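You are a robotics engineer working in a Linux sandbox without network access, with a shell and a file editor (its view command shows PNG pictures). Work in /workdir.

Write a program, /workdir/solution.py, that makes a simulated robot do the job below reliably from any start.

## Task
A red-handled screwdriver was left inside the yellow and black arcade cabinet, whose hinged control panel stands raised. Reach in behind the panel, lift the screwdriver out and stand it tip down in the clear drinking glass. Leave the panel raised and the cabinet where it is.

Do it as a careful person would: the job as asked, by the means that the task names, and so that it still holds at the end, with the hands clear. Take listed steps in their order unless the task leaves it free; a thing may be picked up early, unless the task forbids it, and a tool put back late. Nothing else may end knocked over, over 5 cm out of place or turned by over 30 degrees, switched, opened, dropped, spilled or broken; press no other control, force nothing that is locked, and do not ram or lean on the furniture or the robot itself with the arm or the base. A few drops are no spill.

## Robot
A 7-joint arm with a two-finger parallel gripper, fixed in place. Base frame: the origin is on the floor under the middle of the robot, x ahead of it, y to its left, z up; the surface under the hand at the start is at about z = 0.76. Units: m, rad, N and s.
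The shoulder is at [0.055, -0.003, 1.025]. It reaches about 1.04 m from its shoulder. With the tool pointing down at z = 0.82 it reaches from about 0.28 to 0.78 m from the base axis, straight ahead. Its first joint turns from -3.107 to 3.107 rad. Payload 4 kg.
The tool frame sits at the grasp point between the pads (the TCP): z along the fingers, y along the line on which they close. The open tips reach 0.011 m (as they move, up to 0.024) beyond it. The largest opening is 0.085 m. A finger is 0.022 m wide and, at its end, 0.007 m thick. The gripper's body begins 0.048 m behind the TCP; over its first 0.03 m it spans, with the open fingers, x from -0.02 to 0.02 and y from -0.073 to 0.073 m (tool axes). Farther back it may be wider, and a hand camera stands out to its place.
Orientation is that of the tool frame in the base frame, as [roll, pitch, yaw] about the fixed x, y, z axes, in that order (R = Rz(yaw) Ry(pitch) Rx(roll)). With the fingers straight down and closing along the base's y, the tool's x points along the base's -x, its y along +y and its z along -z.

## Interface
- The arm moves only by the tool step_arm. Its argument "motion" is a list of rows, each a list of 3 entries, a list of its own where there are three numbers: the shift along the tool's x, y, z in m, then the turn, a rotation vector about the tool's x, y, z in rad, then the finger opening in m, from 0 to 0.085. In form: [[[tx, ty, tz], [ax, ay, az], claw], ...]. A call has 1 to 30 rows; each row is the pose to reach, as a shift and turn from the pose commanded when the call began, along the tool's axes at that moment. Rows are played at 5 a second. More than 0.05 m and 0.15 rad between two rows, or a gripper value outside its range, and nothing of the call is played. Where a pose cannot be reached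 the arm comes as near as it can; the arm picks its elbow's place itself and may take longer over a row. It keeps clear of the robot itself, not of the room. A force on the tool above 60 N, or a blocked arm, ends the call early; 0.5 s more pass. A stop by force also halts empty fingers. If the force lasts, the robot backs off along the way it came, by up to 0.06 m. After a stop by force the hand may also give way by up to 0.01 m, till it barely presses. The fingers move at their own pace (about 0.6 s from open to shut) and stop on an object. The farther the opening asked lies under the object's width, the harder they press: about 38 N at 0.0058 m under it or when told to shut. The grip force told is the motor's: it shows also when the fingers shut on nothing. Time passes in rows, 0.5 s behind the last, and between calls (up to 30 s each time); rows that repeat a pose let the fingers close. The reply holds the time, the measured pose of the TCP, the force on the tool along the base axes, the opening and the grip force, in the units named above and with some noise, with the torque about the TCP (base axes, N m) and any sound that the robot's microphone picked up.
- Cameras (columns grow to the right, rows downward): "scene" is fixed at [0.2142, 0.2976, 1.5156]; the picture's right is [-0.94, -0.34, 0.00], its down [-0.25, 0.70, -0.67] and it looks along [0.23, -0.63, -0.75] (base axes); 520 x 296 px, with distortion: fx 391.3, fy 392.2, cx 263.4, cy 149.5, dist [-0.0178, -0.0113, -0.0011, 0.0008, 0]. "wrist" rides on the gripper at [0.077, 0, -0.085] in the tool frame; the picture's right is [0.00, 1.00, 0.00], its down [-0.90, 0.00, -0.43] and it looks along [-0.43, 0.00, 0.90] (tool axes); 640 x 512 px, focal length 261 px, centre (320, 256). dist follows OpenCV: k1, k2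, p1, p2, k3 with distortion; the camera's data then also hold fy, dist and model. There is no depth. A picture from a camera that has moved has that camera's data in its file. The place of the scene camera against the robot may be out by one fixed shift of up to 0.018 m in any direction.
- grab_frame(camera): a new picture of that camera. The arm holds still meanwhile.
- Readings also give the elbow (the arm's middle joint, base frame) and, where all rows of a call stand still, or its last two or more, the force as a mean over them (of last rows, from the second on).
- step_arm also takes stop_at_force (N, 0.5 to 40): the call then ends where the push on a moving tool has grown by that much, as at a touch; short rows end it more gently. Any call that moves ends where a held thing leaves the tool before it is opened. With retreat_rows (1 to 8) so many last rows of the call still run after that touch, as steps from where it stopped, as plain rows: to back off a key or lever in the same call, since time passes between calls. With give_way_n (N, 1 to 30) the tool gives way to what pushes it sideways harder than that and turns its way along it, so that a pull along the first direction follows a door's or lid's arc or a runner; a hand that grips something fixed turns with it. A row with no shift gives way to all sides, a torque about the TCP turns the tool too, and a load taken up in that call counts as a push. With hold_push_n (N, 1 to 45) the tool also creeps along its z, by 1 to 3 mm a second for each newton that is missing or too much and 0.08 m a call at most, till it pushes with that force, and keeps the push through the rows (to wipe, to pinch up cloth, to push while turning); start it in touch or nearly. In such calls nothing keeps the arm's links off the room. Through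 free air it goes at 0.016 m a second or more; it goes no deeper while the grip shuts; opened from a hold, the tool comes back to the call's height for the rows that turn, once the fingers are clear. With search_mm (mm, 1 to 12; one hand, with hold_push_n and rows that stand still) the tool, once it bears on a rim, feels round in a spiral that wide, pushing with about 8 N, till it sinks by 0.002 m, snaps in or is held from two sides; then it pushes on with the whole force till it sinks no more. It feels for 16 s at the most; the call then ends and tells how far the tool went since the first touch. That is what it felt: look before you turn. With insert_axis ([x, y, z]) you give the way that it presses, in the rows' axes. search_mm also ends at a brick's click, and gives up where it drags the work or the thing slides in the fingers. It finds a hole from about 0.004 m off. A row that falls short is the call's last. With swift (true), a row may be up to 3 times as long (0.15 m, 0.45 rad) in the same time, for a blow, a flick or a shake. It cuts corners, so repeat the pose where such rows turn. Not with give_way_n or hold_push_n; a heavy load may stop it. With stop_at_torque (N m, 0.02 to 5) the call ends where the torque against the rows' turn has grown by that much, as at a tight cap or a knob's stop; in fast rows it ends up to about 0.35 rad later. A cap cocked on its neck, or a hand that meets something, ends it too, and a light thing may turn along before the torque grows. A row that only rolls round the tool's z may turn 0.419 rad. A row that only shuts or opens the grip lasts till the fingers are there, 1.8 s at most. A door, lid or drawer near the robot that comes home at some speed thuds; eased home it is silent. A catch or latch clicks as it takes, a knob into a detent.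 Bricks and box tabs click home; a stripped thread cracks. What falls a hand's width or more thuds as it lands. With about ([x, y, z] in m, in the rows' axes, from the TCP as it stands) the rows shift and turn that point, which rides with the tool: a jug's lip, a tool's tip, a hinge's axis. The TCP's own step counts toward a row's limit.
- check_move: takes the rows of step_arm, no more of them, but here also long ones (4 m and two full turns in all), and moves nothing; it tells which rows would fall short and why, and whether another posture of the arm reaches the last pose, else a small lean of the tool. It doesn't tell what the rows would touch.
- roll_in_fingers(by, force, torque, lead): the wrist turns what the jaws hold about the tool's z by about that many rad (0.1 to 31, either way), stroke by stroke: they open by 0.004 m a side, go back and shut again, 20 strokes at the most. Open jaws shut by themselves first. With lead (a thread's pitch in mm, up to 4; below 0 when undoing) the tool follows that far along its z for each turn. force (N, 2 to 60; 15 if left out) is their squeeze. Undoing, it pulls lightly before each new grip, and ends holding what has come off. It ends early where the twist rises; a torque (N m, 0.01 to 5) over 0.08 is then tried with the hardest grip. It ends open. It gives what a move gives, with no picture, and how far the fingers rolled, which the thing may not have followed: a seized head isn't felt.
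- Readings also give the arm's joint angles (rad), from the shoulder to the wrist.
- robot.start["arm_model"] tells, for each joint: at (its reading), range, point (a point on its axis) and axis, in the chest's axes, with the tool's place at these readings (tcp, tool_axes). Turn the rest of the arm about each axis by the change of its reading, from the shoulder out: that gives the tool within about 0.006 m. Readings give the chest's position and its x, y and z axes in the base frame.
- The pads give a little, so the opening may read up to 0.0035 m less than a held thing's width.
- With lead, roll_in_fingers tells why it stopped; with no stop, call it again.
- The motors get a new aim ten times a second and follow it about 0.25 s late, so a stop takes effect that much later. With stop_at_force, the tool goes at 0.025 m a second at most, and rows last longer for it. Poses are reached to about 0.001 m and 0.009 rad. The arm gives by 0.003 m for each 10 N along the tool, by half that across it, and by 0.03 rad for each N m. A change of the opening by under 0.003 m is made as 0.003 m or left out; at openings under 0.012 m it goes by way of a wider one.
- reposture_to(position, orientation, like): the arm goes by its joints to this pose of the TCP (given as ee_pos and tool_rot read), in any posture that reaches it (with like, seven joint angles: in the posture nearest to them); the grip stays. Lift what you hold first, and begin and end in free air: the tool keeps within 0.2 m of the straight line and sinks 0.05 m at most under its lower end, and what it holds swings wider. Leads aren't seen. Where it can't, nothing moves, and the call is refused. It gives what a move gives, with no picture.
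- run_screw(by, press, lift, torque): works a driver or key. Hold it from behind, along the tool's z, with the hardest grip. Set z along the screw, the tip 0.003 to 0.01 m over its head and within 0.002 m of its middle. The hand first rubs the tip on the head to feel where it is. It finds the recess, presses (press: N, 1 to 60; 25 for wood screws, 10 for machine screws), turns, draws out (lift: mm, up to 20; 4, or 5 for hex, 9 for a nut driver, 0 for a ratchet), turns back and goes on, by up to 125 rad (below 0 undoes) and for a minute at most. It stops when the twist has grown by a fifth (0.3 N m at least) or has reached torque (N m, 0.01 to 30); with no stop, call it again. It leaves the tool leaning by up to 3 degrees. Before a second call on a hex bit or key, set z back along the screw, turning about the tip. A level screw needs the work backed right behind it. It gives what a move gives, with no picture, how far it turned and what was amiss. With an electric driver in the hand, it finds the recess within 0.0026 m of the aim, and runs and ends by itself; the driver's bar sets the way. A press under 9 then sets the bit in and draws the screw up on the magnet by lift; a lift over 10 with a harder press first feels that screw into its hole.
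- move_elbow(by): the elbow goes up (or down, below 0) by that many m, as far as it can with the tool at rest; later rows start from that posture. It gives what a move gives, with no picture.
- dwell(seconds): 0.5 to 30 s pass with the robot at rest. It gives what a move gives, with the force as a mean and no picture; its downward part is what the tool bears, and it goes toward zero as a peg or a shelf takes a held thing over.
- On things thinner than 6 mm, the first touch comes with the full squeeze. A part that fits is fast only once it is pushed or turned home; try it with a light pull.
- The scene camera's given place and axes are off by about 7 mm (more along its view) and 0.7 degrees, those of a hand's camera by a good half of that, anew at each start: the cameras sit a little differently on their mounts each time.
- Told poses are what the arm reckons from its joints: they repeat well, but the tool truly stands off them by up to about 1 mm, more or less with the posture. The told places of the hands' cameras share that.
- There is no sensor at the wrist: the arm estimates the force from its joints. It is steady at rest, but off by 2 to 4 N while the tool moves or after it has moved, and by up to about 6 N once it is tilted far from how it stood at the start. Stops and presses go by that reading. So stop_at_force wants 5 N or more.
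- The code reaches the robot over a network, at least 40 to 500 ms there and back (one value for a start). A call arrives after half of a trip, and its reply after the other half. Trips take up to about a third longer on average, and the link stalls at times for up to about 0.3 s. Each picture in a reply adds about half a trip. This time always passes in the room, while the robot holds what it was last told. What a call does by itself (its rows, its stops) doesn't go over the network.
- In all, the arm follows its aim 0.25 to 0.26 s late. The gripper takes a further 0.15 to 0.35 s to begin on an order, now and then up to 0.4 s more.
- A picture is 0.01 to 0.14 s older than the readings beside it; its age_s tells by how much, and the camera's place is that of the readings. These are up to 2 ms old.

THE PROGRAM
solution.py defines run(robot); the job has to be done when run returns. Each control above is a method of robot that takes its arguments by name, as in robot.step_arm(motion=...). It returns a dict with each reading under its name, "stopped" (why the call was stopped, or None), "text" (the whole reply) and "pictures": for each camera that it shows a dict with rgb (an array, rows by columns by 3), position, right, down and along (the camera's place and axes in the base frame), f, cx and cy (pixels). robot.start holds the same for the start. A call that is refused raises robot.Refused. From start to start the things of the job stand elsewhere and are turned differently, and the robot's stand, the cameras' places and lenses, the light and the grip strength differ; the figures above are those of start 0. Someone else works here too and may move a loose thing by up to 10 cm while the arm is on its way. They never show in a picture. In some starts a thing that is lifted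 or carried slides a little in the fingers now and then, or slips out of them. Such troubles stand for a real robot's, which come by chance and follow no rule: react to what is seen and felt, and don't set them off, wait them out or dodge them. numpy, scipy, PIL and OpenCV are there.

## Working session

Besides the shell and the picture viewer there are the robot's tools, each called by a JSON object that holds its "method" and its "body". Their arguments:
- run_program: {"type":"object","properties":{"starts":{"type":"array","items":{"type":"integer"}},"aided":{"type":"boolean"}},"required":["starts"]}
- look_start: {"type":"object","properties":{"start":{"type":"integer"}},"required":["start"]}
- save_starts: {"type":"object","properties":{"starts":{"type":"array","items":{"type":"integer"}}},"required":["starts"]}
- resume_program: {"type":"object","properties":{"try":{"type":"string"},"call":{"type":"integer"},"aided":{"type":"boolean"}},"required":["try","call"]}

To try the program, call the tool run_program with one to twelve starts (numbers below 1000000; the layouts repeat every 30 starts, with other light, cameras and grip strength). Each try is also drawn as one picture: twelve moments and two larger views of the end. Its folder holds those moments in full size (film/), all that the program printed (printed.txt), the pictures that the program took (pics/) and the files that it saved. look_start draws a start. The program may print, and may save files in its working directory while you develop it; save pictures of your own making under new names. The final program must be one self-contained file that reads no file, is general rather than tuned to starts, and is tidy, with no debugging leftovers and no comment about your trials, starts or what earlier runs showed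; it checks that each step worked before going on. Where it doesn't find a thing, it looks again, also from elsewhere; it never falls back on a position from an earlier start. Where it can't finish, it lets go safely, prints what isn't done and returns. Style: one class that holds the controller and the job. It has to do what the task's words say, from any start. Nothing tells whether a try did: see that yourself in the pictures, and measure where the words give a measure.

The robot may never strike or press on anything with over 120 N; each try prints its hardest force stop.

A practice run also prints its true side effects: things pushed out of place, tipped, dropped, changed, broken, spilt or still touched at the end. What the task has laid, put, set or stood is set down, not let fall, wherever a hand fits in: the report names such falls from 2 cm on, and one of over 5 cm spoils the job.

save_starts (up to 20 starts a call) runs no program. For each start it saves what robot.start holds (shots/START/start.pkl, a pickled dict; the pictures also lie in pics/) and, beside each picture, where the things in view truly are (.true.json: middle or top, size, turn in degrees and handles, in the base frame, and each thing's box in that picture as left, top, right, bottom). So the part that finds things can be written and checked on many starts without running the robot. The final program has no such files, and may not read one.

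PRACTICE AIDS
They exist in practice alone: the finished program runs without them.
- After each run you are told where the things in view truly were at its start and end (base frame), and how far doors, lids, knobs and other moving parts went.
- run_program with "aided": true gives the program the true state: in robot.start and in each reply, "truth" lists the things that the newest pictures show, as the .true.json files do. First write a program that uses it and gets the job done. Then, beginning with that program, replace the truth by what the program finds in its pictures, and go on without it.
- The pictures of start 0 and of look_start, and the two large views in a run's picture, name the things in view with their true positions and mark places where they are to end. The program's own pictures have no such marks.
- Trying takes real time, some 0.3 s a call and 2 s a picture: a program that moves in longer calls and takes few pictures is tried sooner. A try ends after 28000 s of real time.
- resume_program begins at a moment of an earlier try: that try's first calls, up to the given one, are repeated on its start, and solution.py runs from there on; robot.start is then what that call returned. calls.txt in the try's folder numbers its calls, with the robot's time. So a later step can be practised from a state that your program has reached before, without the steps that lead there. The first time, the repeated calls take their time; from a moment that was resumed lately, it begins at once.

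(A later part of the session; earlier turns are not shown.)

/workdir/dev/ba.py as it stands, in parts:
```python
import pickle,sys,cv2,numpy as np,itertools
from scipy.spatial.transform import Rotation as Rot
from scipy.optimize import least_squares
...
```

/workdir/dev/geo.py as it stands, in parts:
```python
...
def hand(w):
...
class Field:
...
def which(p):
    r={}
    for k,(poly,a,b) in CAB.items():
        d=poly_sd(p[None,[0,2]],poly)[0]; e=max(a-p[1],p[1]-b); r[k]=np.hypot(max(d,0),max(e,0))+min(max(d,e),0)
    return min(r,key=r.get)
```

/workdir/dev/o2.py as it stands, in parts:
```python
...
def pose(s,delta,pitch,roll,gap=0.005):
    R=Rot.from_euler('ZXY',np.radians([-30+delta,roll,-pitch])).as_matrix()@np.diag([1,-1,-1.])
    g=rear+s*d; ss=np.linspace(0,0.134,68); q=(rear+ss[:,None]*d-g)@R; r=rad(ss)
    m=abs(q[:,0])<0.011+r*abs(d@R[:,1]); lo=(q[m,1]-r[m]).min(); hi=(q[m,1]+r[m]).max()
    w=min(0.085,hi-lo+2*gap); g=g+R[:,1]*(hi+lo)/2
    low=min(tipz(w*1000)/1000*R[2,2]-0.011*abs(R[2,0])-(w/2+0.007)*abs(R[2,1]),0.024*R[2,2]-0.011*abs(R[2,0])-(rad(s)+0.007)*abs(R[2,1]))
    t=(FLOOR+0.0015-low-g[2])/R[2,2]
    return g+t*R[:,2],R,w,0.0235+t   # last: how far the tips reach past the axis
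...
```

```bash
cd /workdir; cat dev/o2.py dev/fit1.py dev/mont.py dev/crop.py; cat shots/0/pics/*scene.true.json 2>/dev/null | head -150; ls shots/0 shots/0/*
```

```text
from geo import *
import sys,time
np.set_printoptions(precision=3,suppress=True,linewidth=200)
F=Field(); rng=np.random.default_rng(0)
rear=np.array([0.014,0.067,0.7965]); d=np.array([0.866,-0.5,-0.04])
SH={'A':(-0.331,0.539),'F':(-0.181,0.798),'H':(-0.542,0.611),'G':(-0.481,0.498)}
def rad(s): return np.interp(s,[0,.004,.022,.03,.04,.045,.051,.076,.0761,.134],[.009,.0105,.0123,.0123,.0115,.0103,.0075,.0078,.0015,.0022])
HC={}
def hnd(w):
    k=round(w,3)
    if k not in HC: HC[k]=hand(k)
    return HC[k]
def pose(s,delta,pitch,roll,gap=0.005):
    R=Rot.from_euler('ZXY',np.radians([-30+delta,roll,-pitch])).as_matrix()@np.diag([1,-1,-1.])
    g=rear+s*d; ss=np.linspace(0,0.134,68); q=(rear+ss[:,None]*d-g)@R; r=rad(ss)
    m=abs(q[:,0])<0.011+r*abs(d@R[:,1]); lo=(q[m,1]-r[m]).min(); hi=(q[m,1]+r[m]).max()
    w=min(0.085,hi-lo+2*gap); g=g+R[:,1]*(hi+lo)/2
    low=min(tipz(w*1000)/1000*R[2,2]-0.011*abs(R[2,0])-(w/2+0.007)*abs(R[2,1]),0.024*R[2,2]-0.011*abs(R[2,0])-(rad(s)+0.007)*abs(R[2,1]))
    t=(FLOOR+0.0015-low-g[2])/R[2,2]
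    return g+t*R[:,2],R,w,0.0235+t   # last: how far the tips reach past the axis
def clear(p,R,w):
    H,N=hnd(w); P=H@R.T+p; D=F(P); i=D.argmin(); return D[i],N[i],P[i]
def reach(p,R,k): return 0.730-np.linalg.norm(p-0.3095*R[:,2]-[*SH[k],1.025])
def score(x,s,k,d0):
    p,R,w,dep=pose(s,*x)
    return min(clear(p,R,w)[0],0.02)+min(0,dep-0.003)*2+min(0,reach(p,R,k))*0.5-max(0,abs(x[0]-d0)-5)*0.001
if __name__=='__main__':
  for k in sys.argv[1]:
    for d0 in (0,-15,-30,-45,180,165,150,135):
      for s in (0.025,0.04,0.055,0.068,0.09):
        X=np.column_stack([d0+rng.uniform(-5,5,300),rng.uniform(-45,45,300),rng.uniform(-40,40,300)]); sc=np.array([score(x,s,k,d0) for x in X])
        best=(-1,)
        for i in np.argsort(-sc)[:4]:
            x,v=X[i],sc[i]
            for j in range(120):
                y=x+rng.normal(size=3)*5*0.975**j; u=score(y,s,k,d0)
                if u>v: x,v=y,u
            if v>best[0]: best=(v,x)
        p,R,w,dep=pose(s,*best[1]); c=clear(p,R,w)
        if best[0]>0.001: print(k,s,'%.4f'%best[0],best[1].round(0),c[1],which(c[2]),'up',-R[:,2],'p',p,'w %.3f dep %.3f'%(w,dep),flush=True)
from ba import *
from mont import mont,gam
from scipy.ndimage import map_coordinates
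S=pickle.load(open('runs/007_start0/shots.pkl','rb'))+[s for s in pickle.load(open('runs/005_start0/shots.pkl','rb')) if 'wrist' in s['pictures']][2:]
O=np.array([0.616,-0.301,0]); B=np.array([[0.866,0.5,0],[-0.5,0.866,0],[0,0,1]])
P0=dict(bbu=.126,bbz=.885,btu=.137,btz=.911,split=0,sv=.147,stu=.162,stz=1.06,wi=.165,wo=.179,ptu=-.027,ptz=.9645,pou=-.0315,poz=.964,pbu=-.001,pbz=.83,pv=.163,
 x1u=-.019,x1z=.92,x2u=.0035,x2z=.923,x3u=.0118,x3z=.877,xl=.115,xr=.055,w1u=.056,w1z=.866,w0u=.002,w0z=.848,fu=.004,fz=.781,wr=-.165,wro=-.179,b2u=.134)
K=list(P0)
def edges(p):
    g=lambda *a:np.array(a,float); p=type('P',(),p)
    pan=lambda t,v:g(p.pbu+t*(p.ptu-p.pbu),v,p.pbz+t*(p.ptz-p.pbz))
    # (from, to, a point on the yellow side)
    return {
 'bezel low':(g(p.bbu,.008,p.bbz),g(p.bbu,.138,p.bbz),g(0,0,1)),
 'bezel up':(g(p.btu,.006,p.btz),g(p.btu,.14,p.btz),g(-1,0,-1)),
 'bezel split':(g(p.bbu,p.split,p.bbz),g(p.b2u,p.split,p.btz),g(0,1,0)),
 'screen left':(g(p.btu,p.sv,p.btz)+.05*(g(p.stu,p.sv,p.stz)-g(p.btu,p.sv,p.btz)),g(p.stu,p.sv,p.stz),g(0,1,0)),
 'panel out':(g(p.pou,.005,p.poz),g(p.pou,.158,p.poz),g(1,0,0)),
 'panel split':(pan(.05,p.split),pan(.97,p.split),g(0,1,0)),
 'panel left':(pan(.3,p.pv),pan(.97,p.pv),g(0,-1,0)),
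 'box root':(g(p.x1u,.06,p.x1z),g(p.x1u,.11,p.x1z),g(-1,0,0)),
 'box left':(g(p.x1u,p.xl,p.x1z),g(p.x2u,p.xl,p.x2z),g(0,1,0)),
 'box right':(g(p.x1u,p.xr,p.x1z),g(p.x2u,p.xr,p.x2z),g(0,-1,0)),
 'lwall out':(g(p.w0u,p.wo,p.w0z),g(p.w1u,p.wo,p.w1z),g(0,-1,0)),
 'lwall end':(g(p.w1u,.167,p.w1z),g(p.w1u,.177,p.w1z),g(-1,0,0)),
 'rwall out':(g(p.w0u,p.wro,p.w0z),g(p.w1u,p.wro,p.w1z),g(0,1,0)),
 'rwall end':(g(p.w1u,-.167,p.w1z),g(p.w1u,-.177,p.w1z),g(-1,0,0)),
 'front':(g(p.fu,.005,p.fz),g(p.fu,.05,p.fz),g(-1,0,0)),
 'box top':(g(p.x2u,.06,p.x2z),g(p.x2u,.11,p.x2z),g(-1,0,0)),
 'box low':(g(p.x3u,.06,p.x3z),g(p.x3u,.11,p.x3z),g(-1,0,0)),
 'panel in':(g(p.ptu,.005,p.ptz),g(p.ptu,.158,p.ptz),g(-1,0,0)),
 'lwall in':(g(p.w0u,p.wi,p.w0z),g(p.w1u,p.wi,p.w1z),g(0,1,0)),
 'rwall in':(g(p.w0u,p.wr,p.w0z),g(p.w1u,p.wr,p.w1z),g(0,-1,0)),
 }
GREY={'box top','box low','panel in','lwall in','rwall in'}
def camera(s,x):
    p=pic(s); c,R=cam(p); 
    R0=frame0(R); c=np.array(s['ee_pos'])+R0@[0.077,0,-0.0855]
    return B@(c+R@x[:3]-O),B@R@Rot.from_rotvec(x[3:6]).as_matrix()
def frame0(R): return R@np.array([[0,1,0],[-.9026,0,-.4305],[-.4305,0,.9026]])
def pr(cR,P):
    q=(P-cR[0])@cR[1]; return q[:,:2]/q[:,2:]*261.4+[319.5,255.5]
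import geo
F=geo.Field()
def visible(c,P):
    d=c-P; L=np.linalg.norm(d,axis=1)[:,None]; t=np.arange(0.012,0.25,0.003)
    Q=P[:,None]+(d/L)[:,None]*t[None,:,None]
    return F(Q.reshape(-1,3)).reshape(len(P),-1).min(1)>0.0003
def measure(x,p,rng):
    M=[]
    for i,s in enumerate(S):
        im=pic(s)['rgb'].astype(np.float32); Y=(im[...,0]+im[...,1])/2-im[...,2]-0.7*abs(im[...,0]-im[...,1]); G=im[...,:2].mean(2); cR=camera(s,x)
        for k,(a,b,side) in edges(p).items():
            n=max(3,int(np.linalg.norm(b-a)/0.004)); t=np.linspace(0.12,0.88,n) if n<15 else np.linspace(0.03,0.97,n); P=a+t[:,None]*(b-a)
            uv=pr(cR,P); e=pr(cR,P+1e-3*(b-a))-uv; e/=np.linalg.norm(e,axis=1)[:,None]; nn=e[:,::-1]*[1,-1]
            nn*=np.sign(((pr(cR,P+1e-3*side)-uv)*nn).sum(1))[:,None]
            ok=visible(cR[0],P)&(uv[:,1]<(278 if i<16 else 295))&(uv>8).all(1)&(uv[:,0]<632)&((P-cR[0])@cR[1][:,2]>0.02)
            o=np.arange(-rng-1,rng+1.01,0.25)
            for j in np.flatnonzero(ok):
                q=uv[j]+o[:,None,None]*nn[j]+np.array([-1,0,1])[None,:,None]*e[j]
                pf=map_coordinates(G if k in GREY else Y,[q[...,1],q[...,0]],order=1).mean(1); g=pf[8:]-pf[:-8]; m=g.argmax()
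                if 0<m<len(g)-1 and g[m]>(18 if k in GREY else 30):
                    w=np.maximum(g-0.6*g[m],0)*(abs(np.arange(len(g))-m)<8); oo=(w*o[4:-4]).sum()/w.sum()
                    M.append((i,k,t[j],uv[j]+oo*nn[j],nn[j]))
    return M
def solve(M,x,p):
    groups={}
    for m in M: groups.setdefault((m[0],m[1]),[]).append(m)
    groups={k:(np.array([m[2] for m in v]),np.array([m[3] for m in v]),np.array([m[4] for m in v])) for k,v in groups.items()}
    def res(y,full=False):
        E=edges(dict(zip(K,y[6:6+len(K)]))); dv=y[6+len(K):].reshape(-1,6); C=[camera(s,y[:6]+dv[i]) for i,s in enumerate(S)]; r={}
        for (i,k),(t,uv,n) in groups.items():
            a,b,_=E[k]; r[i,k]=((pr(C[i],a+t[:,None]*(b-a))-uv)*n).sum(1)/np.sqrt(max(1,len(t)/5))
        if full: return r
        return np.r_[np.concatenate(list(r.values())),(y[6:6+len(K)]-list(P0.values()))/0.02,(dv/[.002,.002,.002,.003,.003,.003]).ravel()]
    y=least_squares(res,np.r_[x,[p[k] for k in K],np.zeros(6*len(S))],loss='soft_l1',f_scale=0.4,x_scale=0.001,max_nfev=15).x
    r=res(y,True)
    print({k:(sum(len(v) for kk,v in r.items() if kk[1]==k),round(float(np.median(abs(np.concatenate([v for kk,v in r.items() if kk[1]==k])))),2)) for k in edges(p) if any(kk[1]==k for kk in r)})
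    return y[:6],dict(zip(K,y[6:6+len(K)])),y[6+len(K):].reshape(-1,6)
if __name__=='__main__':
    x=np.zeros(6);p=dict(P0)
    for rng in (5,3,2.5):
        M=measure(x,p,rng); x,p,dv=solve(M,x,p); print(x,{k:round(float(v),4) for k,v in p.items()})
    print(dv.std(0)); pickle.dump((x,p,dv),open('dev/fit1.pkl','wb'))
import sys,pickle,cv2,numpy as np
def mont(ims,cols,out,sc=1,lab=None):
    h=max(a.shape[0] for a in ims); w=max(a.shape[1] for a in ims)
    rows=-(-len(ims)//cols); m=np.zeros((rows*h,cols*w,3),np.uint8)
    for i,a in enumerate(ims):
        y,x=i//cols*h,i%cols*w; m[y:y+a.shape[0],x:x+a.shape[1]]=a
        if lab is not None: cv2.putText(m,str(lab[i]),(x+4,y+18),0,0.6,(255,0,255),2)
    if sc!=1: m=cv2.resize(m,None,fx=sc,fy=sc,interpolation=cv2.INTER_CUBIC if sc>1 else cv2.INTER_AREA)
    cv2.imwrite(out,m[...,::-1])
def pic(s): return list(s['pictures'].values())[0]
def gam(a,g=0.6): return (255*(a/255.)**g).astype(np.uint8)
if __name__=='__main__':
    S=pickle.load(open(sys.argv[1]+'/shots.pkl','rb')); idx=[int(k) for k in sys.argv[3].split(',')]
    mont([gam(pic(S[i])['rgb'],0.7) for i in idx],int(sys.argv[2]),'dev/m.png',float(sys.argv[4]) if len(sys.argv)>4 else 1,idx)
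import sys,pickle,cv2,numpy as np
from mont import *
def crop(img,x0,y0,x1,y1,sc,g=0.6):
    a=cv2.resize(gam(img[y0:y1,x0:x1],g),None,fx=sc,fy=sc,interpolation=cv2.INTER_CUBIC)
    for x in range(-(-x0//20)*20,x1,20):
        X=int((x-x0+.5)*sc); cv2.line(a,(X,0),(X,8),(0,255,255),1); cv2.putText(a,str(x),(X-12,20),0,0.35,(0,255,255),1)
        for y in range(-(-y0//20)*20,y1,20): cv2.circle(a,(X,int((y-y0+.5)*sc)),1,(0,255,255),-1)
    for y in range(-(-y0//20)*20,y1,20):
        Y=int((y-y0+.5)*sc); cv2.putText(a,str(y),(0,Y+4),0,0.35,(0,255,255),1)
    return a
if __name__=='__main__':
    S=pickle.load(open(sys.argv[1]+'/shots.pkl','rb')); sc=float(sys.argv[3]); ims=[];lab=[]
    for a in sys.argv[4:]:
        i,x0,y0,x1,y1=map(int,a.split(',')); ims.append(crop(pic(S[i])['rgb'],x0,y0,x1,y1,sc)); lab.append(i)
    mont(ims,int(sys.argv[2]),'dev/m.png',1,lab)
{"time_s": 0.0, "things": [{"name": "red nut driver", "centre": [0.661, -0.236, 0.793], "size": [0.025, 0.025, 0.134], "yaw": -90.0, "tilt": 87, "foot_top_z": [0.776, 0.811], "box": [151, 138, 200, 155]}, {"name": "beaker", "top": [0.393, -0.07, 0.772], "size": [0.049, 0.049], "yaw": 62.0}, {"name": "microfibre cloth", "centre": [0.352, -0.423, 0.763], "corners": [[0.508, -0.585, 0.765], [0.51, -0.262, 0.767], [0.188, -0.253, 0.763], [0.185, -0.577, 0.764]], "top_z": 0.768, "own_corners": [[0.188, -0.253, 0.763], [0.185, -0.577, 0.764], [0.508, -0.585, 0.765], [0.51, -0.262, 0.767]], "lies_open": 1.0, "box": [234, 83, 385, 202]}, {"name": "joystick", "centre": [0.526, -0.255, 0.888], "handles": [[0.519, -0.259, 0.887]], "moves": "turns", "axis": [-0.5, 0.87, 0.0], "pivot": [0.567, -0.232, 0.897], "now": -0.9, "shut_open": [0.0, -12.0], "box": [213, 120, 234, 132]}, {"name": "y button", "centre": [0.609, -0.348,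 0.914], "handles": [[0.607, -0.35, 0.914]], "moves": "slides", "axis": [0.86, 0.49, 0.16], "now": -0.0, "shut_open": [0.0, 0.003]}, {"name": "arcade control panel", "centre": [0.601, -0.301, 0.893], "moves": "turns", "axis": [0.5, -0.87, 0.0], "pivot": [0.616, -0.301, 0.821], "now": 75.0, "shut_open": [0.0, 75.0], "box": [193, 38, 214, 174]}, {"name": "b button", "centre": [0.616, -0.346, 0.876], "handles": [[0.613, -0.348, 0.876]], "moves": "slides", "axis": [0.86, 0.49, 0.16], "now": -0.0, "shut_open": [0.0, 0.003]}, {"name": "rinsing glass", "centre": [0.393, -0.07, 0.806], "size": [0.08, 0.078, 0.092], "yaw": 62.0, "tilt": 0, "foot_top_z": [0.76, 0.852], "box": [229, 202, 270, 257]}, {"name": "a button", "centre": [0.634, -0.379, 0.881], "handles": [[0.631, -0.381, 0.88]], "moves": "slides", "axis": [0.86, 0.49, 0.16], "now": -0.0, "shut_open": [0.0, 0.003]}, {"name": "start button", "centre": [0.596, -0.276, 0.811], "handles": [[0.593, -0.278, 0.811]], "moves": "slides", "axis": [0.87, 0.5, 0.0], "now": -0.0, "shut_open": [0.0, 0.003]}]}shots/0/start.pkl

shots/0:
pics
start.pkl

shots/0/pics:
000_scene.json
000_scene.png
000_scene.true.json
000_wrist.json
000_wrist.png
000_wrist.true.json
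```

View /workdir/start0/pics/000_scene.png

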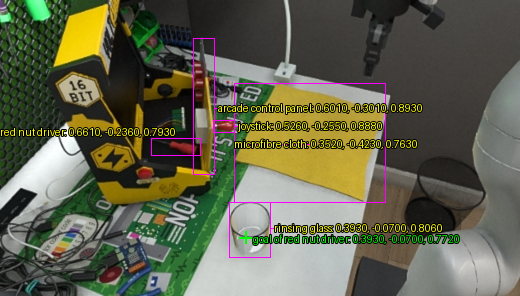

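```bash
cd /workdir; python dev/mont.py runs/007_start0 2 1,3,5,9 1; cat dev/oA.txt dev/oF.txt
```

```text
A 0.068 0.0021 [-19.  -1.  11.] link buttons up [-0.132 -0.147  0.98 ] p [0.07  0.03  0.812] w 0.032 dep 0.005
A 0.09 0.0030 [-16.   9.  17.] rear box up [-0.308 -0.089  0.947] p [0.085 0.02  0.814] w 0.019 dep 0.002
A 0.055 0.0046 [-31.   6.  -2.] link screen up [-0.017  0.109  0.994] p [0.059 0.04  0.81 ] w 0.048 dep 0.008
A 0.068 0.0056 [-31.   2.   8.] link screen up [-0.131 -0.038  0.991] p [0.069 0.031 0.811] w 0.037 dep 0.006
A 0.09 0.0033 [-25.  27.  -3.] rear box up [-0.23   0.402  0.886] p [0.084 0.028 0.811] w 0.033 dep 0.003
A 0.055 0.0020 [-40.  -7.   2.] link screen up [ 0.002 -0.132  0.991] p [0.058 0.036 0.81 ] w 0.057 dep 0.007
A 0.068 0.0026 [-40.  -5.   7.] link screen up [-0.091 -0.128  0.988] p [0.066 0.029 0.811] w 0.047 dep 0.005
A 0.04 0.0019 [151.  -7.  10.] pad front up [0.092 0.189 0.978] p [0.048 0.049 0.812] w 0.046 dep 0.006
A 0.055 0.0054 [153. -12.  11.] cam box up [0.04  0.284 0.958] p [0.06  0.044 0.814] w 0.044 dep 0.004
A 0.068 0.0032 [155. -17.   9.] vis panel up [-0.034  0.327  0.944] p [0.071 0.039 0.813] w 0.036 dep 0.003
A 0.055 0.0020 [140.   9.  -3.] link screen up [ 0.002 -0.161  0.987] p [0.058 0.036 0.811] w 0.057 dep 0.007
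A 0.068 0.0026 [140.   2.  -7.] link screen up [-0.093 -0.078  0.993] p [0.066 0.03  0.81 ] w 0.047 dep 0.006
F 0.09 0.0035 [-20.  23.  -3.] cam screen up [-0.215  0.328  0.92 ] p [0.085 0.026 0.812] w 0.028 dep 0.003
F 0.055 0.0037 [-30.  12.  -6.] rear box up [-0.009  0.232  0.973] p [0.059 0.042 0.812] w 0.048 dep 0.006
F 0.068 0.0047 [-28.  19.  -5.] rear box up [-0.096  0.316  0.944] p [0.07  0.038 0.812] w 0.036 dep 0.004
F 0.09 0.0031 [-26.  28.  -2.] link screen up [-0.232  0.412  0.881] p [0.084 0.028 0.811] w 0.034 dep 0.003
F 0.068 0.0022 [-40.  15.   0.] link panel up [-0.088  0.236  0.968] p [0.065 0.035 0.811] w 0.049 dep 0.006
F 0.04 0.0014 [154.  -8.  12.] cyl screen up [0.095 0.232 0.968] p [0.048 0.05  0.813] w 0.044 dep 0.005
F 0.055 0.0054 [153. -13.  11.] vis panel up [0.041 0.287 0.957] p [0.06  0.044 0.814] w 0.044 dep 0.004
F 0.068 0.0032 [155. -17.   9.] vis panel up [-0.034  0.327  0.944] p [0.071 0.039 0.813] w 0.036 dep 0.003
F 0.068 0.0022 [140. -15.  -0.] link screen up [-0.088  0.235  0.968] p [0.065 0.035 0.811] w 0.049 dep 0.006
H 0.09 0.0032 [-25.  28.  -3.] link screen up [-0.229  0.406  0.885] p [0.084 0.028 0.811] w 0.033 dep 0.003
```

View /workdir/dev/m.png

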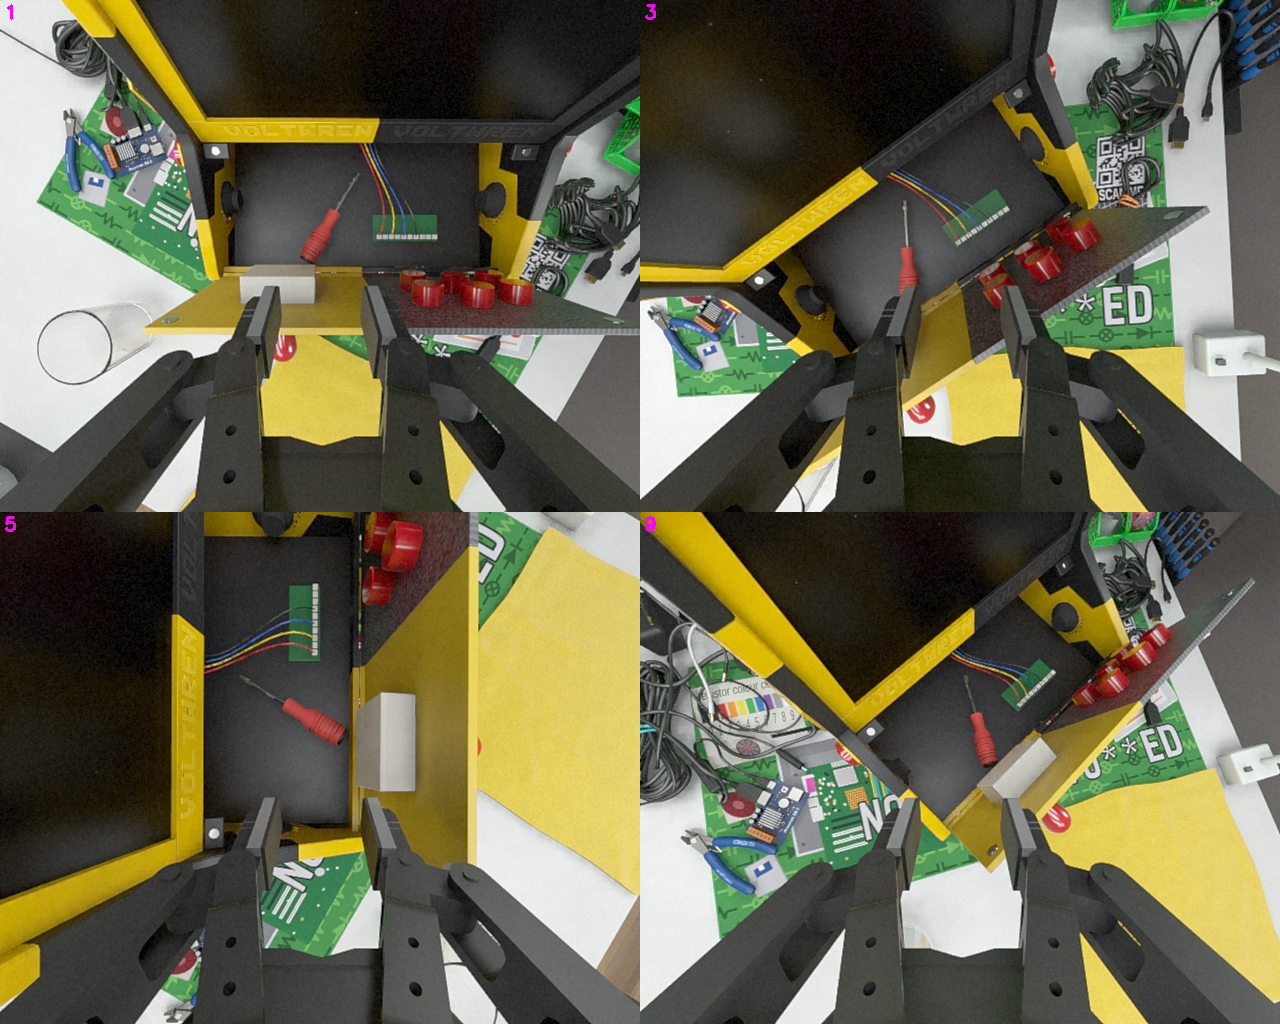

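```bash
cd /workdir; cat > dev/plan.py <<'EOF'
from geo import *
import sys,time
from scipy.optimize import minimize
from scipy.ndimage import map_coordinates
np.set_printoptions(precision=3,suppress=True,linewidth=200)
F=Field()
SH={'A':(-0.331,0.539),'F':(-0.181,0.798),'H':(-0.542,0.611),'G':(-0.481,0.498)}
def rad(s): return np.interp(s,[0,.004,.022,.03,.04,.045,.051,.076,.0761,.134],[.009,.0105,.0123,.0123,.0115,.0103,.0075,.0078,.0015,.0022])
def att(a): return Rot.from_euler('ZXY',a).as_matrix()*[1,-1,-1]
def drv_sd(P,rear,d):
    q=P-rear; s=q@d; sc=np.clip(s,0,0.134); r=np.linalg.norm(q-s[:,None]*d,axis=1)-rad(sc); e=abs(s-sc)
    return np.where(e>0,np.hypot(np.maximum(r,0),e),r)
def escape(p0,a0,H,sh,extra=None,top=1.02,verbose=True):
    zs=np.r_[np.arange(p0[2],p0[2]+0.04,0.005),np.arange(p0[2]+0.04,top,0.01)]; n=len(zs); dz=np.diff(zs)[:,None]
    L=np.array([1,1,0.1,0.1,0.1])*1000
    sd=(lambda P:F(P)) if extra is None else (lambda P:np.minimum(F(P),extra(P)))
    def unpack(y):
        X=np.vstack([np.r_[p0[:2],a0],y.reshape(-1,5)/L]); return X,np.column_stack([X[:,:2],zs]),att(X[:,2:])
    def cost(y,full=False):
        X,p,R=unpack(y); r=np.einsum('nij,kj->nki',R,H); P=r+p[:,None]; d=sd(P.reshape(-1,3)).reshape(n,-1)*1000; m=d.min(1)
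        W=p-0.3095*R[:,:,2]-sh; l=np.linalg.norm(W,axis=1)
        if full: return m,l,P[np.arange(n),d.argmin(1)],d.argmin(1)
        w=np.exp(-(d-m[:,None])/0.7); sm=m-0.7*np.log(w.sum(1)); w/=w.sum(1)[:,None]
        c=np.exp(-sm/4)*10; i,k=np.nonzero(w>1e-3); Q=P[i,k]
        g=np.column_stack([(sd(Q+e)-sd(Q-e))/0.001 for e in np.eye(3)*0.0005])*(w[i,k]*-c[i]/4*1000)[:,None]
        f=np.zeros((n,3)); t=np.zeros((n,3)); np.add.at(f,i,g); np.add.at(t,i,np.cross(r[i,k],g))
        over=np.maximum(l-0.728,0)*1000; gw=(2*0.05*over*1000/l)[:,None]*W; f+=gw; t+=np.cross(-0.3095*R[:,:,2],gw)
        ax=np.column_stack([np.cos(X[:,2]),np.sin(X[:,2]),0*zs])
        G=np.column_stack([f[:,:2],t[:,2],(t*ax).sum(1),(t*-R[:,:,1]).sum(1)])/L
        s=np.diff(X*L,axis=0)/(dz*1000); ks=0.08; G[1:]+=2*ks*s; G[:-1]-=2*ks*s
        return c.sum()+0.05*(over**2).sum()+ks*(s*s*dz*1000).sum(),G[1:].ravel()
    y=np.tile(np.r_[p0[:2],a0]*L,n-1); t0=time.time()
    o=minimize(cost,y,jac=True,method='L-BFGS-B',options=dict(maxiter=120,ftol=1e-5)); X,p,R=unpack(o.x); m,l,P,k=cost(o.x,True)
    if verbose:
        print('time',time.time()-t0,o.nit)
        for i in range(n): print(p[i],np.degrees(X[i,2:]).round(1),'%.1f'%m[i],'%.3f'%l[i],which(P[i]),(H[k[i]]*1000).round())
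    return p,R,m
if __name__=='__main__':
    import o2
    k=sys.argv[1]; s,de,pi,ro=map(float,sys.argv[2:6]); p,R,w,dep=o2.pose(s,de,pi,ro); a=np.radians([-30+de,ro,-pi]); sh=np.r_[SH[k],1.025]
    H=hand(w)[0]; print(len(H),w)
    escape(p,a,H,sh,lambda P:drv_sd(P,o2.rear,o2.d/np.linalg.norm(o2.d))+0.002)
EOF
cd dev; python plan.py A 0.062 -31 4 3;  python plan.py F 0.064 -29 16 -5
```

```text
3640 0.04473093141369547
time 1.0321438312530518 0
[0.064 0.035 0.81 ] [-61.   3.  -4.] 4.5 0.623 panel [-14.  68. -75.]
[0.064 0.035 0.815] [-61.   3.  -4.] 5.2 0.624 panel [-14.  68. -75.]
[0.064 0.035 0.82 ] [-61.   3.  -4.] 6.0 0.625 panel [-14.  68. -75.]
[0.064 0.035 0.825] [-61.   3.  -4.] 6.8 0.626 panel [-14.  68. -75.]
[0.064 0.035 0.83 ] [-61.   3.  -4.] 7.6 0.627 panel [-14.  68. -75.]
[0.064 0.035 0.835] [-61.   3.  -4.] 8.4 0.628 panel [-14.  68. -75.]
[0.064 0.035 0.84 ] [-61.   3.  -4.] 9.2 0.629 panel [-14.  68. -75.]
[0.064 0.035 0.845] [-61.   3.  -4.] 10.0 0.630 panel [-14.  68. -75.]
[0.064 0.035 0.85 ] [-61.   3.  -4.] 10.8 0.631 panel [-14.  68. -75.]
[0.064 0.035 0.85 ] [-61.   3.  -4.] 10.8 0.631 panel [-14.  68. -75.]
[0.064 0.035 0.86 ] [-61.   3.  -4.] 12.3 0.633 panel [-14.  68. -75.]
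[0.064 0.035 0.87 ] [-61.   3.  -4.] 13.9 0.635 panel [-14.  68. -75.]
[0.064 0.035 0.88 ] [-61.   3.  -4.] 15.5 0.638 panel [-14.  68. -75.]
[0.064 0.035 0.89 ] [-61.   3.  -4.] 17.0 0.640 panel [-14.  68. -75.]
[0.064 0.035 0.9  ] [-61.   3.  -4.] 18.8 0.643 panel [-14.  68. -75.]
[0.064 0.035 0.91 ] [-61.   3.  -4.] 15.5 0.646 screen [  80.  -45. -166.]
[0.064 0.035 0.92 ] [-61.   3.  -4.] 8.4 0.649 screen [  80.  -45. -166.]
[0.064 0.035 0.93 ] [-61.   3.  -4.] 2.2 0.652 screen [  80.  -45. -166.]
[0.064 0.035 0.94 ] [-61.   3.  -4.] 1.5 0.656 screen [  80.  -45. -159.]
[0.064 0.035 0.95 ] [-61.   3.  -4.] 0.7 0.659 screen [  80.  -45. -148.]
[0.064 0.035 0.96 ] [-61.   3.  -4.] 0.0 0.663 screen [  80.  -45. -141.]
[0.064 0.035 0.97 ] [-61.   3.  -4.] -0.1 0.666 screen [  80.  -45. -141.]
[0.064 0.035 0.98 ] [-61.   3.  -4.] -0.3 0.670 screen [  80.  -45. -141.]
[0.064 0.035 0.99 ] [-61.   3.  -4.] -0.5 0.674 screen [  80.  -45. -141.]
[0.064 0.035 1.   ] [-61.   3.  -4.] -0.7 0.678 screen [  80.  -45. -141.]
[0.064 0.035 1.01 ] [-61.   3.  -4.] 3.3 0.683 screen [  80.  -45. -141.]
[0.064 0.035 1.02 ] [-61.   3.  -4.] 7.7 0.687 screen [ 14. -68. -75.]
3640 0.04222621264987566
time 0.8940515518188477 0
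[0.066 0.039 0.812] [-59.  -5. -16.] 3.6 0.714 screen [ 14. -68. -74.]
[0.066 0.039 0.817] [-59.  -5. -16.] 3.2 0.715 screen [ 14. -68. -74.]
[0.066 0.039 0.822] [-59.  -5. -16.] 4.0 0.715 screen [ 14. -68. -74.]
[0.066 0.039 0.827] [-59.  -5. -16.] 4.8 0.716 screen [ 14. -68. -74.]
[0.066 0.039 0.832] [-59.  -5. -16.] 5.6 0.717 screen [ 14. -68. -74.]
[0.066 0.039 0.837] [-59.  -5. -16.] 6.3 0.718 screen [ 14. -68. -74.]
[0.066 0.039 0.842] [-59.  -5. -16.] 7.1 0.718 screen [ 14. -68. -74.]
[0.066 0.039 0.847] [-59.  -5. -16.] 7.9 0.719 screen [ 14. -68. -74.]
[0.066 0.039 0.852] [-59.  -5. -16.] 8.7 0.720 screen [ 14. -68. -74.]
[0.066 0.039 0.852] [-59.  -5. -16.] 8.7 0.720 screen [ 14. -68. -74.]
[0.066 0.039 0.862] [-59.  -5. -16.] 10.2 0.722 screen [ 14. -68. -74.]
[0.066 0.039 0.872] [-59.  -5. -16.] 11.8 0.724 screen [ 14. -68. -74.]
[0.066 0.039 0.882] [-59.  -5. -16.] 13.3 0.726 screen [ 14. -68. -74.]
[0.066 0.039 0.892] [-59.  -5. -16.] 14.9 0.728 screen [ 14. -68. -74.]
[0.066 0.039 0.902] [-59.  -5. -16.] 15.0 0.730 screen [  80.  -45. -166.]
[0.066 0.039 0.912] [-59.  -5. -16.] 7.9 0.733 screen [  80.  -45. -166.]
[0.066 0.039 0.922] [-59.  -5. -16.] 0.8 0.735 screen [  80.  -45. -166.]
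[0.066 0.039 0.932] [-59.  -5. -16.] -3.3 0.738 screen [  80.  -45. -162.]
[0.066 0.039 0.942] [-59.  -5. -16.] -3.9 0.741 screen [  80.  -45. -155.]
[0.066 0.039 0.952] [-59.  -5. -16.] -4.7 0.744 screen [  80.  -45. -145.]
[0.066 0.039 0.962] [-59.  -5. -16.] -5.0 0.747 screen [  80.  -45. -141.]
[0.066 0.039 0.972] [-59.  -5. -16.] -5.2 0.750 screen [  80.  -45. -141.]
[0.066 0.039 0.982] [-59.  -5. -16.] -5.4 0.753 screen [  80.  -45. -141.]
[0.066 0.039 0.992] [-59.  -5. -16.] -5.6 0.757 screen [  80.  -45. -141.]
[0.066 0.039 1.002] [-59.  -5. -16.] -1.4 0.760 screen [  72.  -45. -141.]
[0.066 0.039 1.012] [-59.  -5. -16.] 6.0 0.764 screen [  64.  -45. -141.]/workdir/dev/plan.py:30: RuntimeWarning: invalid value encountered in divide
  s=np.diff(X*L,axis=0)/(dz*1000); ks=0.08; G[1:]+=2*ks*s; G[:-1]-=2*ks*s
/workdir/dev/plan.py:30: RuntimeWarning: invalid value encountered in divide
  s=np.diff(X*L,axis=0)/(dz*1000); ks=0.08; G[1:]+=2*ks*s; G[:-1]-=2*ks*s
```

```bash
cd /workdir/dev; sed -i 's/zs=np.r_\[np.arange(p0\[2\],p0\[2\]+0.04,0.005),np.arange(p0\[2\]+0.04,top,0.01)\]/zs=p0[2]+np.r_[0.005*np.arange(8),np.arange(0.04,top-p0[2],0.01)]/' plan.py; python plan.py A 0.062 -31 4 3;  python plan.py F 0.064 -29 16 -5; python plan.py H 0.09 -25 28 -3
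```

```text
3640 0.04473093141369547
time 3.211867570877075 120
[0.064 0.035 0.81 ] [-61.   3.  -4.] 4.5 0.623 panel [-14.  68. -75.]
[0.064 0.034 0.815] [-60.2   2.8  -2.7] 5.8 0.632 screen [ 14. -68. -75.]
[0.063 0.034 0.82 ] [-60.    2.8  -1.8] 6.6 0.637 box [-57.  17. -82.]
[0.063 0.035 0.825] [-59.8   3.   -1.3] 7.3 0.641 box [-57.  17. -82.]
[0.063 0.035 0.83 ] [-59.8   3.1  -0.9] 8.1 0.642 box [-57.  17. -82.]
[0.063 0.036 0.835] [-59.7   3.3  -0.7] 8.8 0.644 box [-57.  17. -82.]
[0.063 0.036 0.84 ] [-59.5   3.4  -0.7] 9.5 0.645 box [-57.  17. -82.]
[0.063 0.037 0.845] [-59.1   3.5  -0.7] 10.1 0.645 box [-57.  17. -82.]
[0.063 0.037 0.85 ] [-58.6   3.7  -0.8] 11.0 0.645 box [-57.  17. -82.]
[0.064 0.038 0.86 ] [-57.3   4.1  -1.5] 13.3 0.644 panel [-14.  68. -75.]
[0.064 0.038 0.87 ] [-56.6   4.5  -1.8] 15.1 0.645 panel [-14.  68. -75.]
[0.065 0.038 0.88 ] [-56.2   5.1  -2.1] 16.6 0.646 panel [-14.  68. -75.]
[0.066 0.038 0.89 ] [-56.2   5.8  -2.5] 18.0 0.647 panel [-14.  68. -75.]
[0.066 0.038 0.9  ] [-56.6   6.7  -2.9] 18.7 0.647 panel [-14.  68. -75.]
[0.066 0.038 0.91 ] [-57.1   7.9  -3.7] 18.9 0.646 panel [-14.  67. -71.]
[0.065 0.038 0.92 ] [-57.8   9.5  -4.6] 18.0 0.642 screen [  80.  -45. -166.]
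[0.064 0.038 0.93 ] [-58.2  10.4  -5.3] 20.3 0.640 panel [-14.  63. -56.]
[0.063 0.038 0.94 ] [-58.7  11.2  -5.9] 22.3 0.639 panel [-14.  61. -49.]
[0.062 0.038 0.95 ] [-59.   11.8  -6.4] 24.4 0.639 screen [  80.  -45. -141.]
[0.061 0.037 0.96 ] [-59.2  12.3  -6.9] 27.0 0.640 screen [  80.  -45. -141.]
[0.061 0.037 0.97 ] [-59.3  12.5  -7.2] 28.6 0.641 screen [  80.  -45. -141.]
[0.06  0.037 0.98 ] [-59.4  12.6  -7.5] 29.8 0.644 screen [  80.  -45. -141.]
[0.059 0.036 0.99 ] [-59.5  12.6  -7.6] 30.4 0.647 screen [  80.  -45. -141.]
[0.059 0.036 1.   ] [-59.4  12.6  -7.8] 30.7 0.651 screen [ 14. -68. -75.]
[0.058 0.036 1.01 ] [-59.3  12.6  -7.9] 28.2 0.654 screen [ 14. -68. -75.]
[0.058 0.036 1.02 ] [-59.2  12.6  -8. ] 28.3 0.658 screen [ 14. -66. -68.]
3640 0.04222621264987566
time 1.9860477447509766 67
[0.066 0.039 0.812] [-59.  -5. -16.] 3.6 0.714 screen [ 14. -68. -74.]
[0.064 0.037 0.817] [-60.8  -4.  -14.6] 4.5 0.725 screen [ 14. -68. -74.]
[0.063 0.036 0.822] [-61.7  -3.7 -14.3] 5.6 0.728 screen [ 14. -68. -74.]
[0.063 0.035 0.827] [-62.1  -4.  -14.5] 6.4 0.728 screen [ 14. -68. -74.]
[0.062 0.034 0.832] [-62.2  -4.2 -14.7] 7.2 0.728 box [-57.  17. -82.]
[0.062 0.033 0.837] [-62.2  -4.4 -14.9] 8.0 0.728 box [-57.  17. -82.]
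[0.062 0.033 0.842] [-62.1  -4.5 -15.1] 8.7 0.728 box [-57.  17. -82.]
[0.062 0.034 0.847] [-62.   -4.6 -15.2] 9.4 0.728 box [-57.  17. -82.]
[0.062 0.034 0.852] [-61.9  -4.5 -15.2] 10.1 0.728 box [-57.  17. -82.]
[0.063 0.036 0.862] [-61.   -4.5 -15.4] 11.3 0.728 box [-57.  17. -82.]
[0.063 0.036 0.872] [-59.5  -4.2 -15.7] 14.5 0.728 panel [-14.  68. -74.]
[0.064 0.037 0.882] [-58.6  -3.8 -16.1] 16.0 0.727 panel [-14.  68. -74.]
[0.065 0.038 0.892] [-58.2  -3.4 -16.8] 17.5 0.726 panel [-14.  68. -74.]
[0.065 0.038 0.902] [-58.   -2.8 -17.7] 18.1 0.724 panel [-14.  68. -74.]
[0.063 0.039 0.912] [-57.9  -1.5 -19.2] 17.1 0.720 screen [  80.  -45. -166.]
[0.062 0.039 0.922] [-57.9  -0.6 -20.3] 19.0 0.717 panel [-14.  63. -60.]
[0.061 0.04  0.932] [-58.   -0.1 -21.4] 20.9 0.714 panel [-14.  60. -49.]
[0.06  0.04  0.942] [-58.2   0.4 -22.3] 22.8 0.712 screen [  80.  -45. -141.]
[0.059 0.04  0.952] [-58.3   0.6 -23. ] 25.3 0.711 screen [  80.  -45. -141.]
[0.058 0.041 0.962] [-58.3   0.8 -23.7] 27.5 0.710 screen [  80.  -45. -141.]
[0.057 0.041 0.972] [-58.4   1.  -24.2] 29.1 0.711 screen [  80.  -45. -141.]
[0.057 0.041 0.982] [-58.4   1.  -24.6] 30.0 0.712 screen [  80.  -45. -141.]
[0.057 0.041 0.992] [-58.4   1.1 -24.9] 30.9 0.713 screen [  80.  -45. -141.]
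[0.056 0.041 1.002] [-58.3   1.1 -25.2] 32.7 0.716 screen [  80.  -45. -141.]
[0.056 0.041 1.012] [-58.3   1.1 -25.3] 32.8 0.719 screen [ 14. -68. -74.]
3640 0.03316088122932011
time 3.730262279510498 120
[0.084 0.028 0.811] [-55.  -3. -28.] 2.8 0.720 box [ -57.   17. -118.]
[0.077 0.026 0.816] [-58.7  -5.3 -28.2] 3.1 0.723 screen [ 14. -65. -73.]
[0.073 0.023 0.821] [-62.2  -2.  -26.6] 3.9 0.728 screen [ 14. -67. -71.]
[0.073 0.02  0.826] [-64.2  -0.2 -26.8] 5.4 0.728 screen [ 14. -67. -71.]
[0.074 0.018 0.831] [-65.1   0.9 -27. ] 6.6 0.729 box [ -57.   17. -118.]
[0.074 0.017 0.836] [-65.5   1.4 -27.2] 7.2 0.728 panel [-14.  67. -71.]
[0.074 0.016 0.841] [-65.6   1.6 -27.4] 7.8 0.728 panel [-14.  67. -71.]
[0.074 0.016 0.846] [-65.7   1.7 -27.6] 8.6 0.728 panel [-14.  67. -71.]
[0.074 0.016 0.851] [-65.6   1.7 -27.7] 9.3 0.728 panel [-14.  67. -71.]
[0.074 0.017 0.861] [-65.    1.4 -27.8] 10.8 0.728 panel [-14.  67. -71.]
[0.074 0.019 0.871] [-64.3   1.1 -28. ] 12.5 0.728 panel [-14.  67. -71.]
[0.074 0.02  0.881] [-63.2   0.7 -28.1] 14.3 0.728 panel [-14.  67. -71.]
[0.074 0.021 0.891] [-61.8   0.5 -28.6] 15.8 0.726 panel [-14.  67. -71.]
[0.075 0.023 0.901] [-60.7   0.3 -29.3] 17.5 0.723 panel [-14.  67. -71.]
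[0.075 0.024 0.911] [-59.9   0.1 -30.1] 18.9 0.721 panel [-14.  67. -71.]
[0.075 0.025 0.921] [-59.    0.1 -30.9] 20.9 0.717 panel [-14.  67. -71.]
[0.074 0.026 0.931] [-57.9   0.4 -31.9] 24.9 0.712 screen [  80.  -45. -141.]
[0.074 0.028 0.941] [-56.7   0.7 -32.8] 26.2 0.707 screen [  80.  -45. -141.]
[0.074 0.029 0.951] [-55.8   0.7 -33.5] 28.0 0.705 screen [  80.  -45. -141.]
[0.073 0.03  0.961] [-55.2   0.7 -34.2] 29.3 0.703 screen [  80.  -45. -141.]
[0.073 0.031 0.971] [-54.6   0.5 -34.6] 29.9 0.703 screen [  80.  -45. -141.]
[0.073 0.031 0.981] [-54.1   0.4 -35. ] 30.3 0.704 screen [  80.  -45. -141.]
[0.074 0.031 0.991] [-53.7   0.4 -35.3] 30.8 0.705 screen [  80.  -45. -141.]
[0.074 0.031 1.001] [-53.4   0.5 -35.4] 32.0 0.708 screen [  80.  -45. -141.]
[0.074 0.031 1.011] [-53.2   0.5 -35.5] 32.3 0.711 screen [ 89. -13. -83.]
```

```bash
cd /workdir; cat > dev/proto1.py <<'EOF'
Z=np.array([0,0,1.])
def thing(r,n):
    for t in r['truth'] if isinstance(r['truth'],list) else r['truth']['things']:
        if t['name']==n: return t
class Arm:
    def __init__(s,robot): s.r=robot; s.last=robot.start; s.claw=s.last['opening']; s.shots=[]
    @property
    def p(s): return np.array(s.last['ee_pos'],float)
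    @property
    def R(s): return Rot.from_euler('xyz',s.last['tool_rot']).as_matrix()
    def follow(s,poses,claw=None,step=0.04,turn=0.12,**kw):
        if claw is not None: s.claw=claw
        s.claw=min(s.claw,0.085)
        way=[]; p0,R0=s.p,s.R
        for p,R in poses:
            w=Rot.from_matrix(R0.T@R).as_rotvec(); n=int(max(np.linalg.norm(p-p0)/step,np.linalg.norm(w)/turn))+1
            way+=[(p0+(p-p0)*k/n,R0@Rot.from_rotvec(w*k/n).as_matrix()) for k in range(1,n+1)]; p0,R0=p,R
        for i in range(0,len(way),22):
            part=way[i:i+22]; part+=part[-1:]; p0,R0=s.p,s.R
            s.last=s.r.step_arm(motion=[[(R0.T@(p-p0)).tolist(),Rot.from_matrix(R0.T@R).as_rotvec().tolist(),s.claw] for p,R in part],**kw)
            print('t %.1f'%s.last['t'],'err',((s.p-part[-1][0])*1000).round(1),(Rot.from_matrix(s.R@part[-1][1].T).as_rotvec()*1000).round(1),'F',s.last['ft_force'],'w',s.last['opening'],s.last['grasp_force'],s.last['joint angles'],s.last['stopped'])
            if s.last['stopped']: print(s.last['text']); return False
        return True
    def swing(s,p,R,claw=None):
        def parts(p,R):
            az=np.arctan2(p[1],p[0]); L=Rot.from_euler('z',-az).as_matrix()@R; ax=np.cross(-Z,L[:,2]); n=np.linalg.norm(ax)
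            t=ax/max(n,1e-9)*np.arctan2(n,-L[2,2]); x=Rot.from_rotvec(-t).apply(L[:,0])
            return np.r_[az,np.hypot(*p[:2]),p[2],np.arctan2(x[1],x[0]),t]
        a,b=parts(s.p,s.R),parts(p,R); a[3]+=2*np.pi*round((s.last['joint angles'][6]-a[3])/2/np.pi)
        n=int(max(abs(b[0]-a[0])*0.6/0.04,abs(b-a)[1:3].max()/0.04,(abs(b[3]-a[3]+b[0]-a[0])+np.linalg.norm(b[4:]-a[4:]))/0.115))+1
        way=[]
        for c in np.linspace(a,b,n+1)[1:]:
            A=Rot.from_euler('z',c[0]); way.append((A.apply([c[1],0,c[2]]),(A*Rot.from_rotvec(c[4:])*Rot.from_euler('z',c[3])).as_matrix()*[1,-1,-1]))
        return s.follow(way,claw)
    def grip(s,w,n=1):
        s.claw=w; s.last=s.r.step_arm(motion=[[[0,0,0],[0,0,0],w]]*n); print('grip',s.last['opening'],s.last['grasp_force'],s.last['ft_force'],s.last['stopped'])
    def shot(s,cam='wrist'):
        g=s.r.grab_frame(camera=cam); r=dict(s.last); r.update(g); s.shots.append(r); pickle.dump(s.shots,open('shots.pkl','wb'))
        print('shot',len(s.shots)-1,cam,thing(r,'red nut driver') if 'truth' in r else '')
        return r
def run(robot):
    a=Arm(robot); pan=thing(robot.start,'arcade control panel')
    O=np.r_[pan['pivot'][:2],0]; yaw=np.radians(round(np.degrees(np.arctan2(pan['axis'][0],-pan['axis'][1]))/5)*5); B=Rot.from_euler('z',yaw).as_matrix()
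    sh=B.T@([0.06,0,1.025]-O)
    s,de,pi,ro=0.062,-30,5,3
    p,R,w,dep=pose(s,de,pi,ro); an=np.radians([-30+de,ro,-pi])
    P,Rs,m=escape(p,an,hand(w)[0],sh,lambda P:drv_sd(P,rear,d/np.linalg.norm(d))+0.002,verbose=False)
    way=[(O+B@p,B@R) for p,R in zip(P,Rs)]
    a.swing(*way[-1],w); a.shot()
    a.follow(way[::-1][1:14],stop_at_force=8); a.shot()
    a.follow(way[::-1][14:],stop_at_force=8); a.shot(); a.shot('scene')
    a.grip(0.0); a.shot()
    a.follow(way[1:5],stop_at_force=8); a.shot()
    a.follow(way[5:12],stop_at_force=8); a.shot()
    a.follow(way[12:],stop_at_force=8); a.shot(); a.shot('scene')
EOF
python - <<'EOF'
import re
g=open('dev/geo.py').read()
o=open('dev/o2.py').read().split("if __name__")[0].replace('from geo import *','')
p=open('dev/plan.py').read().split("if __name__")[0].replace('from geo import *','').replace('F=Field()','')
open('dev/lib1.py','w').write('import pickle\n'+g+o+p)
EOF
cat dev/lib1.py dev/proto1.py > solution.py; python -c "import solution"
```

```text
(no output)
```

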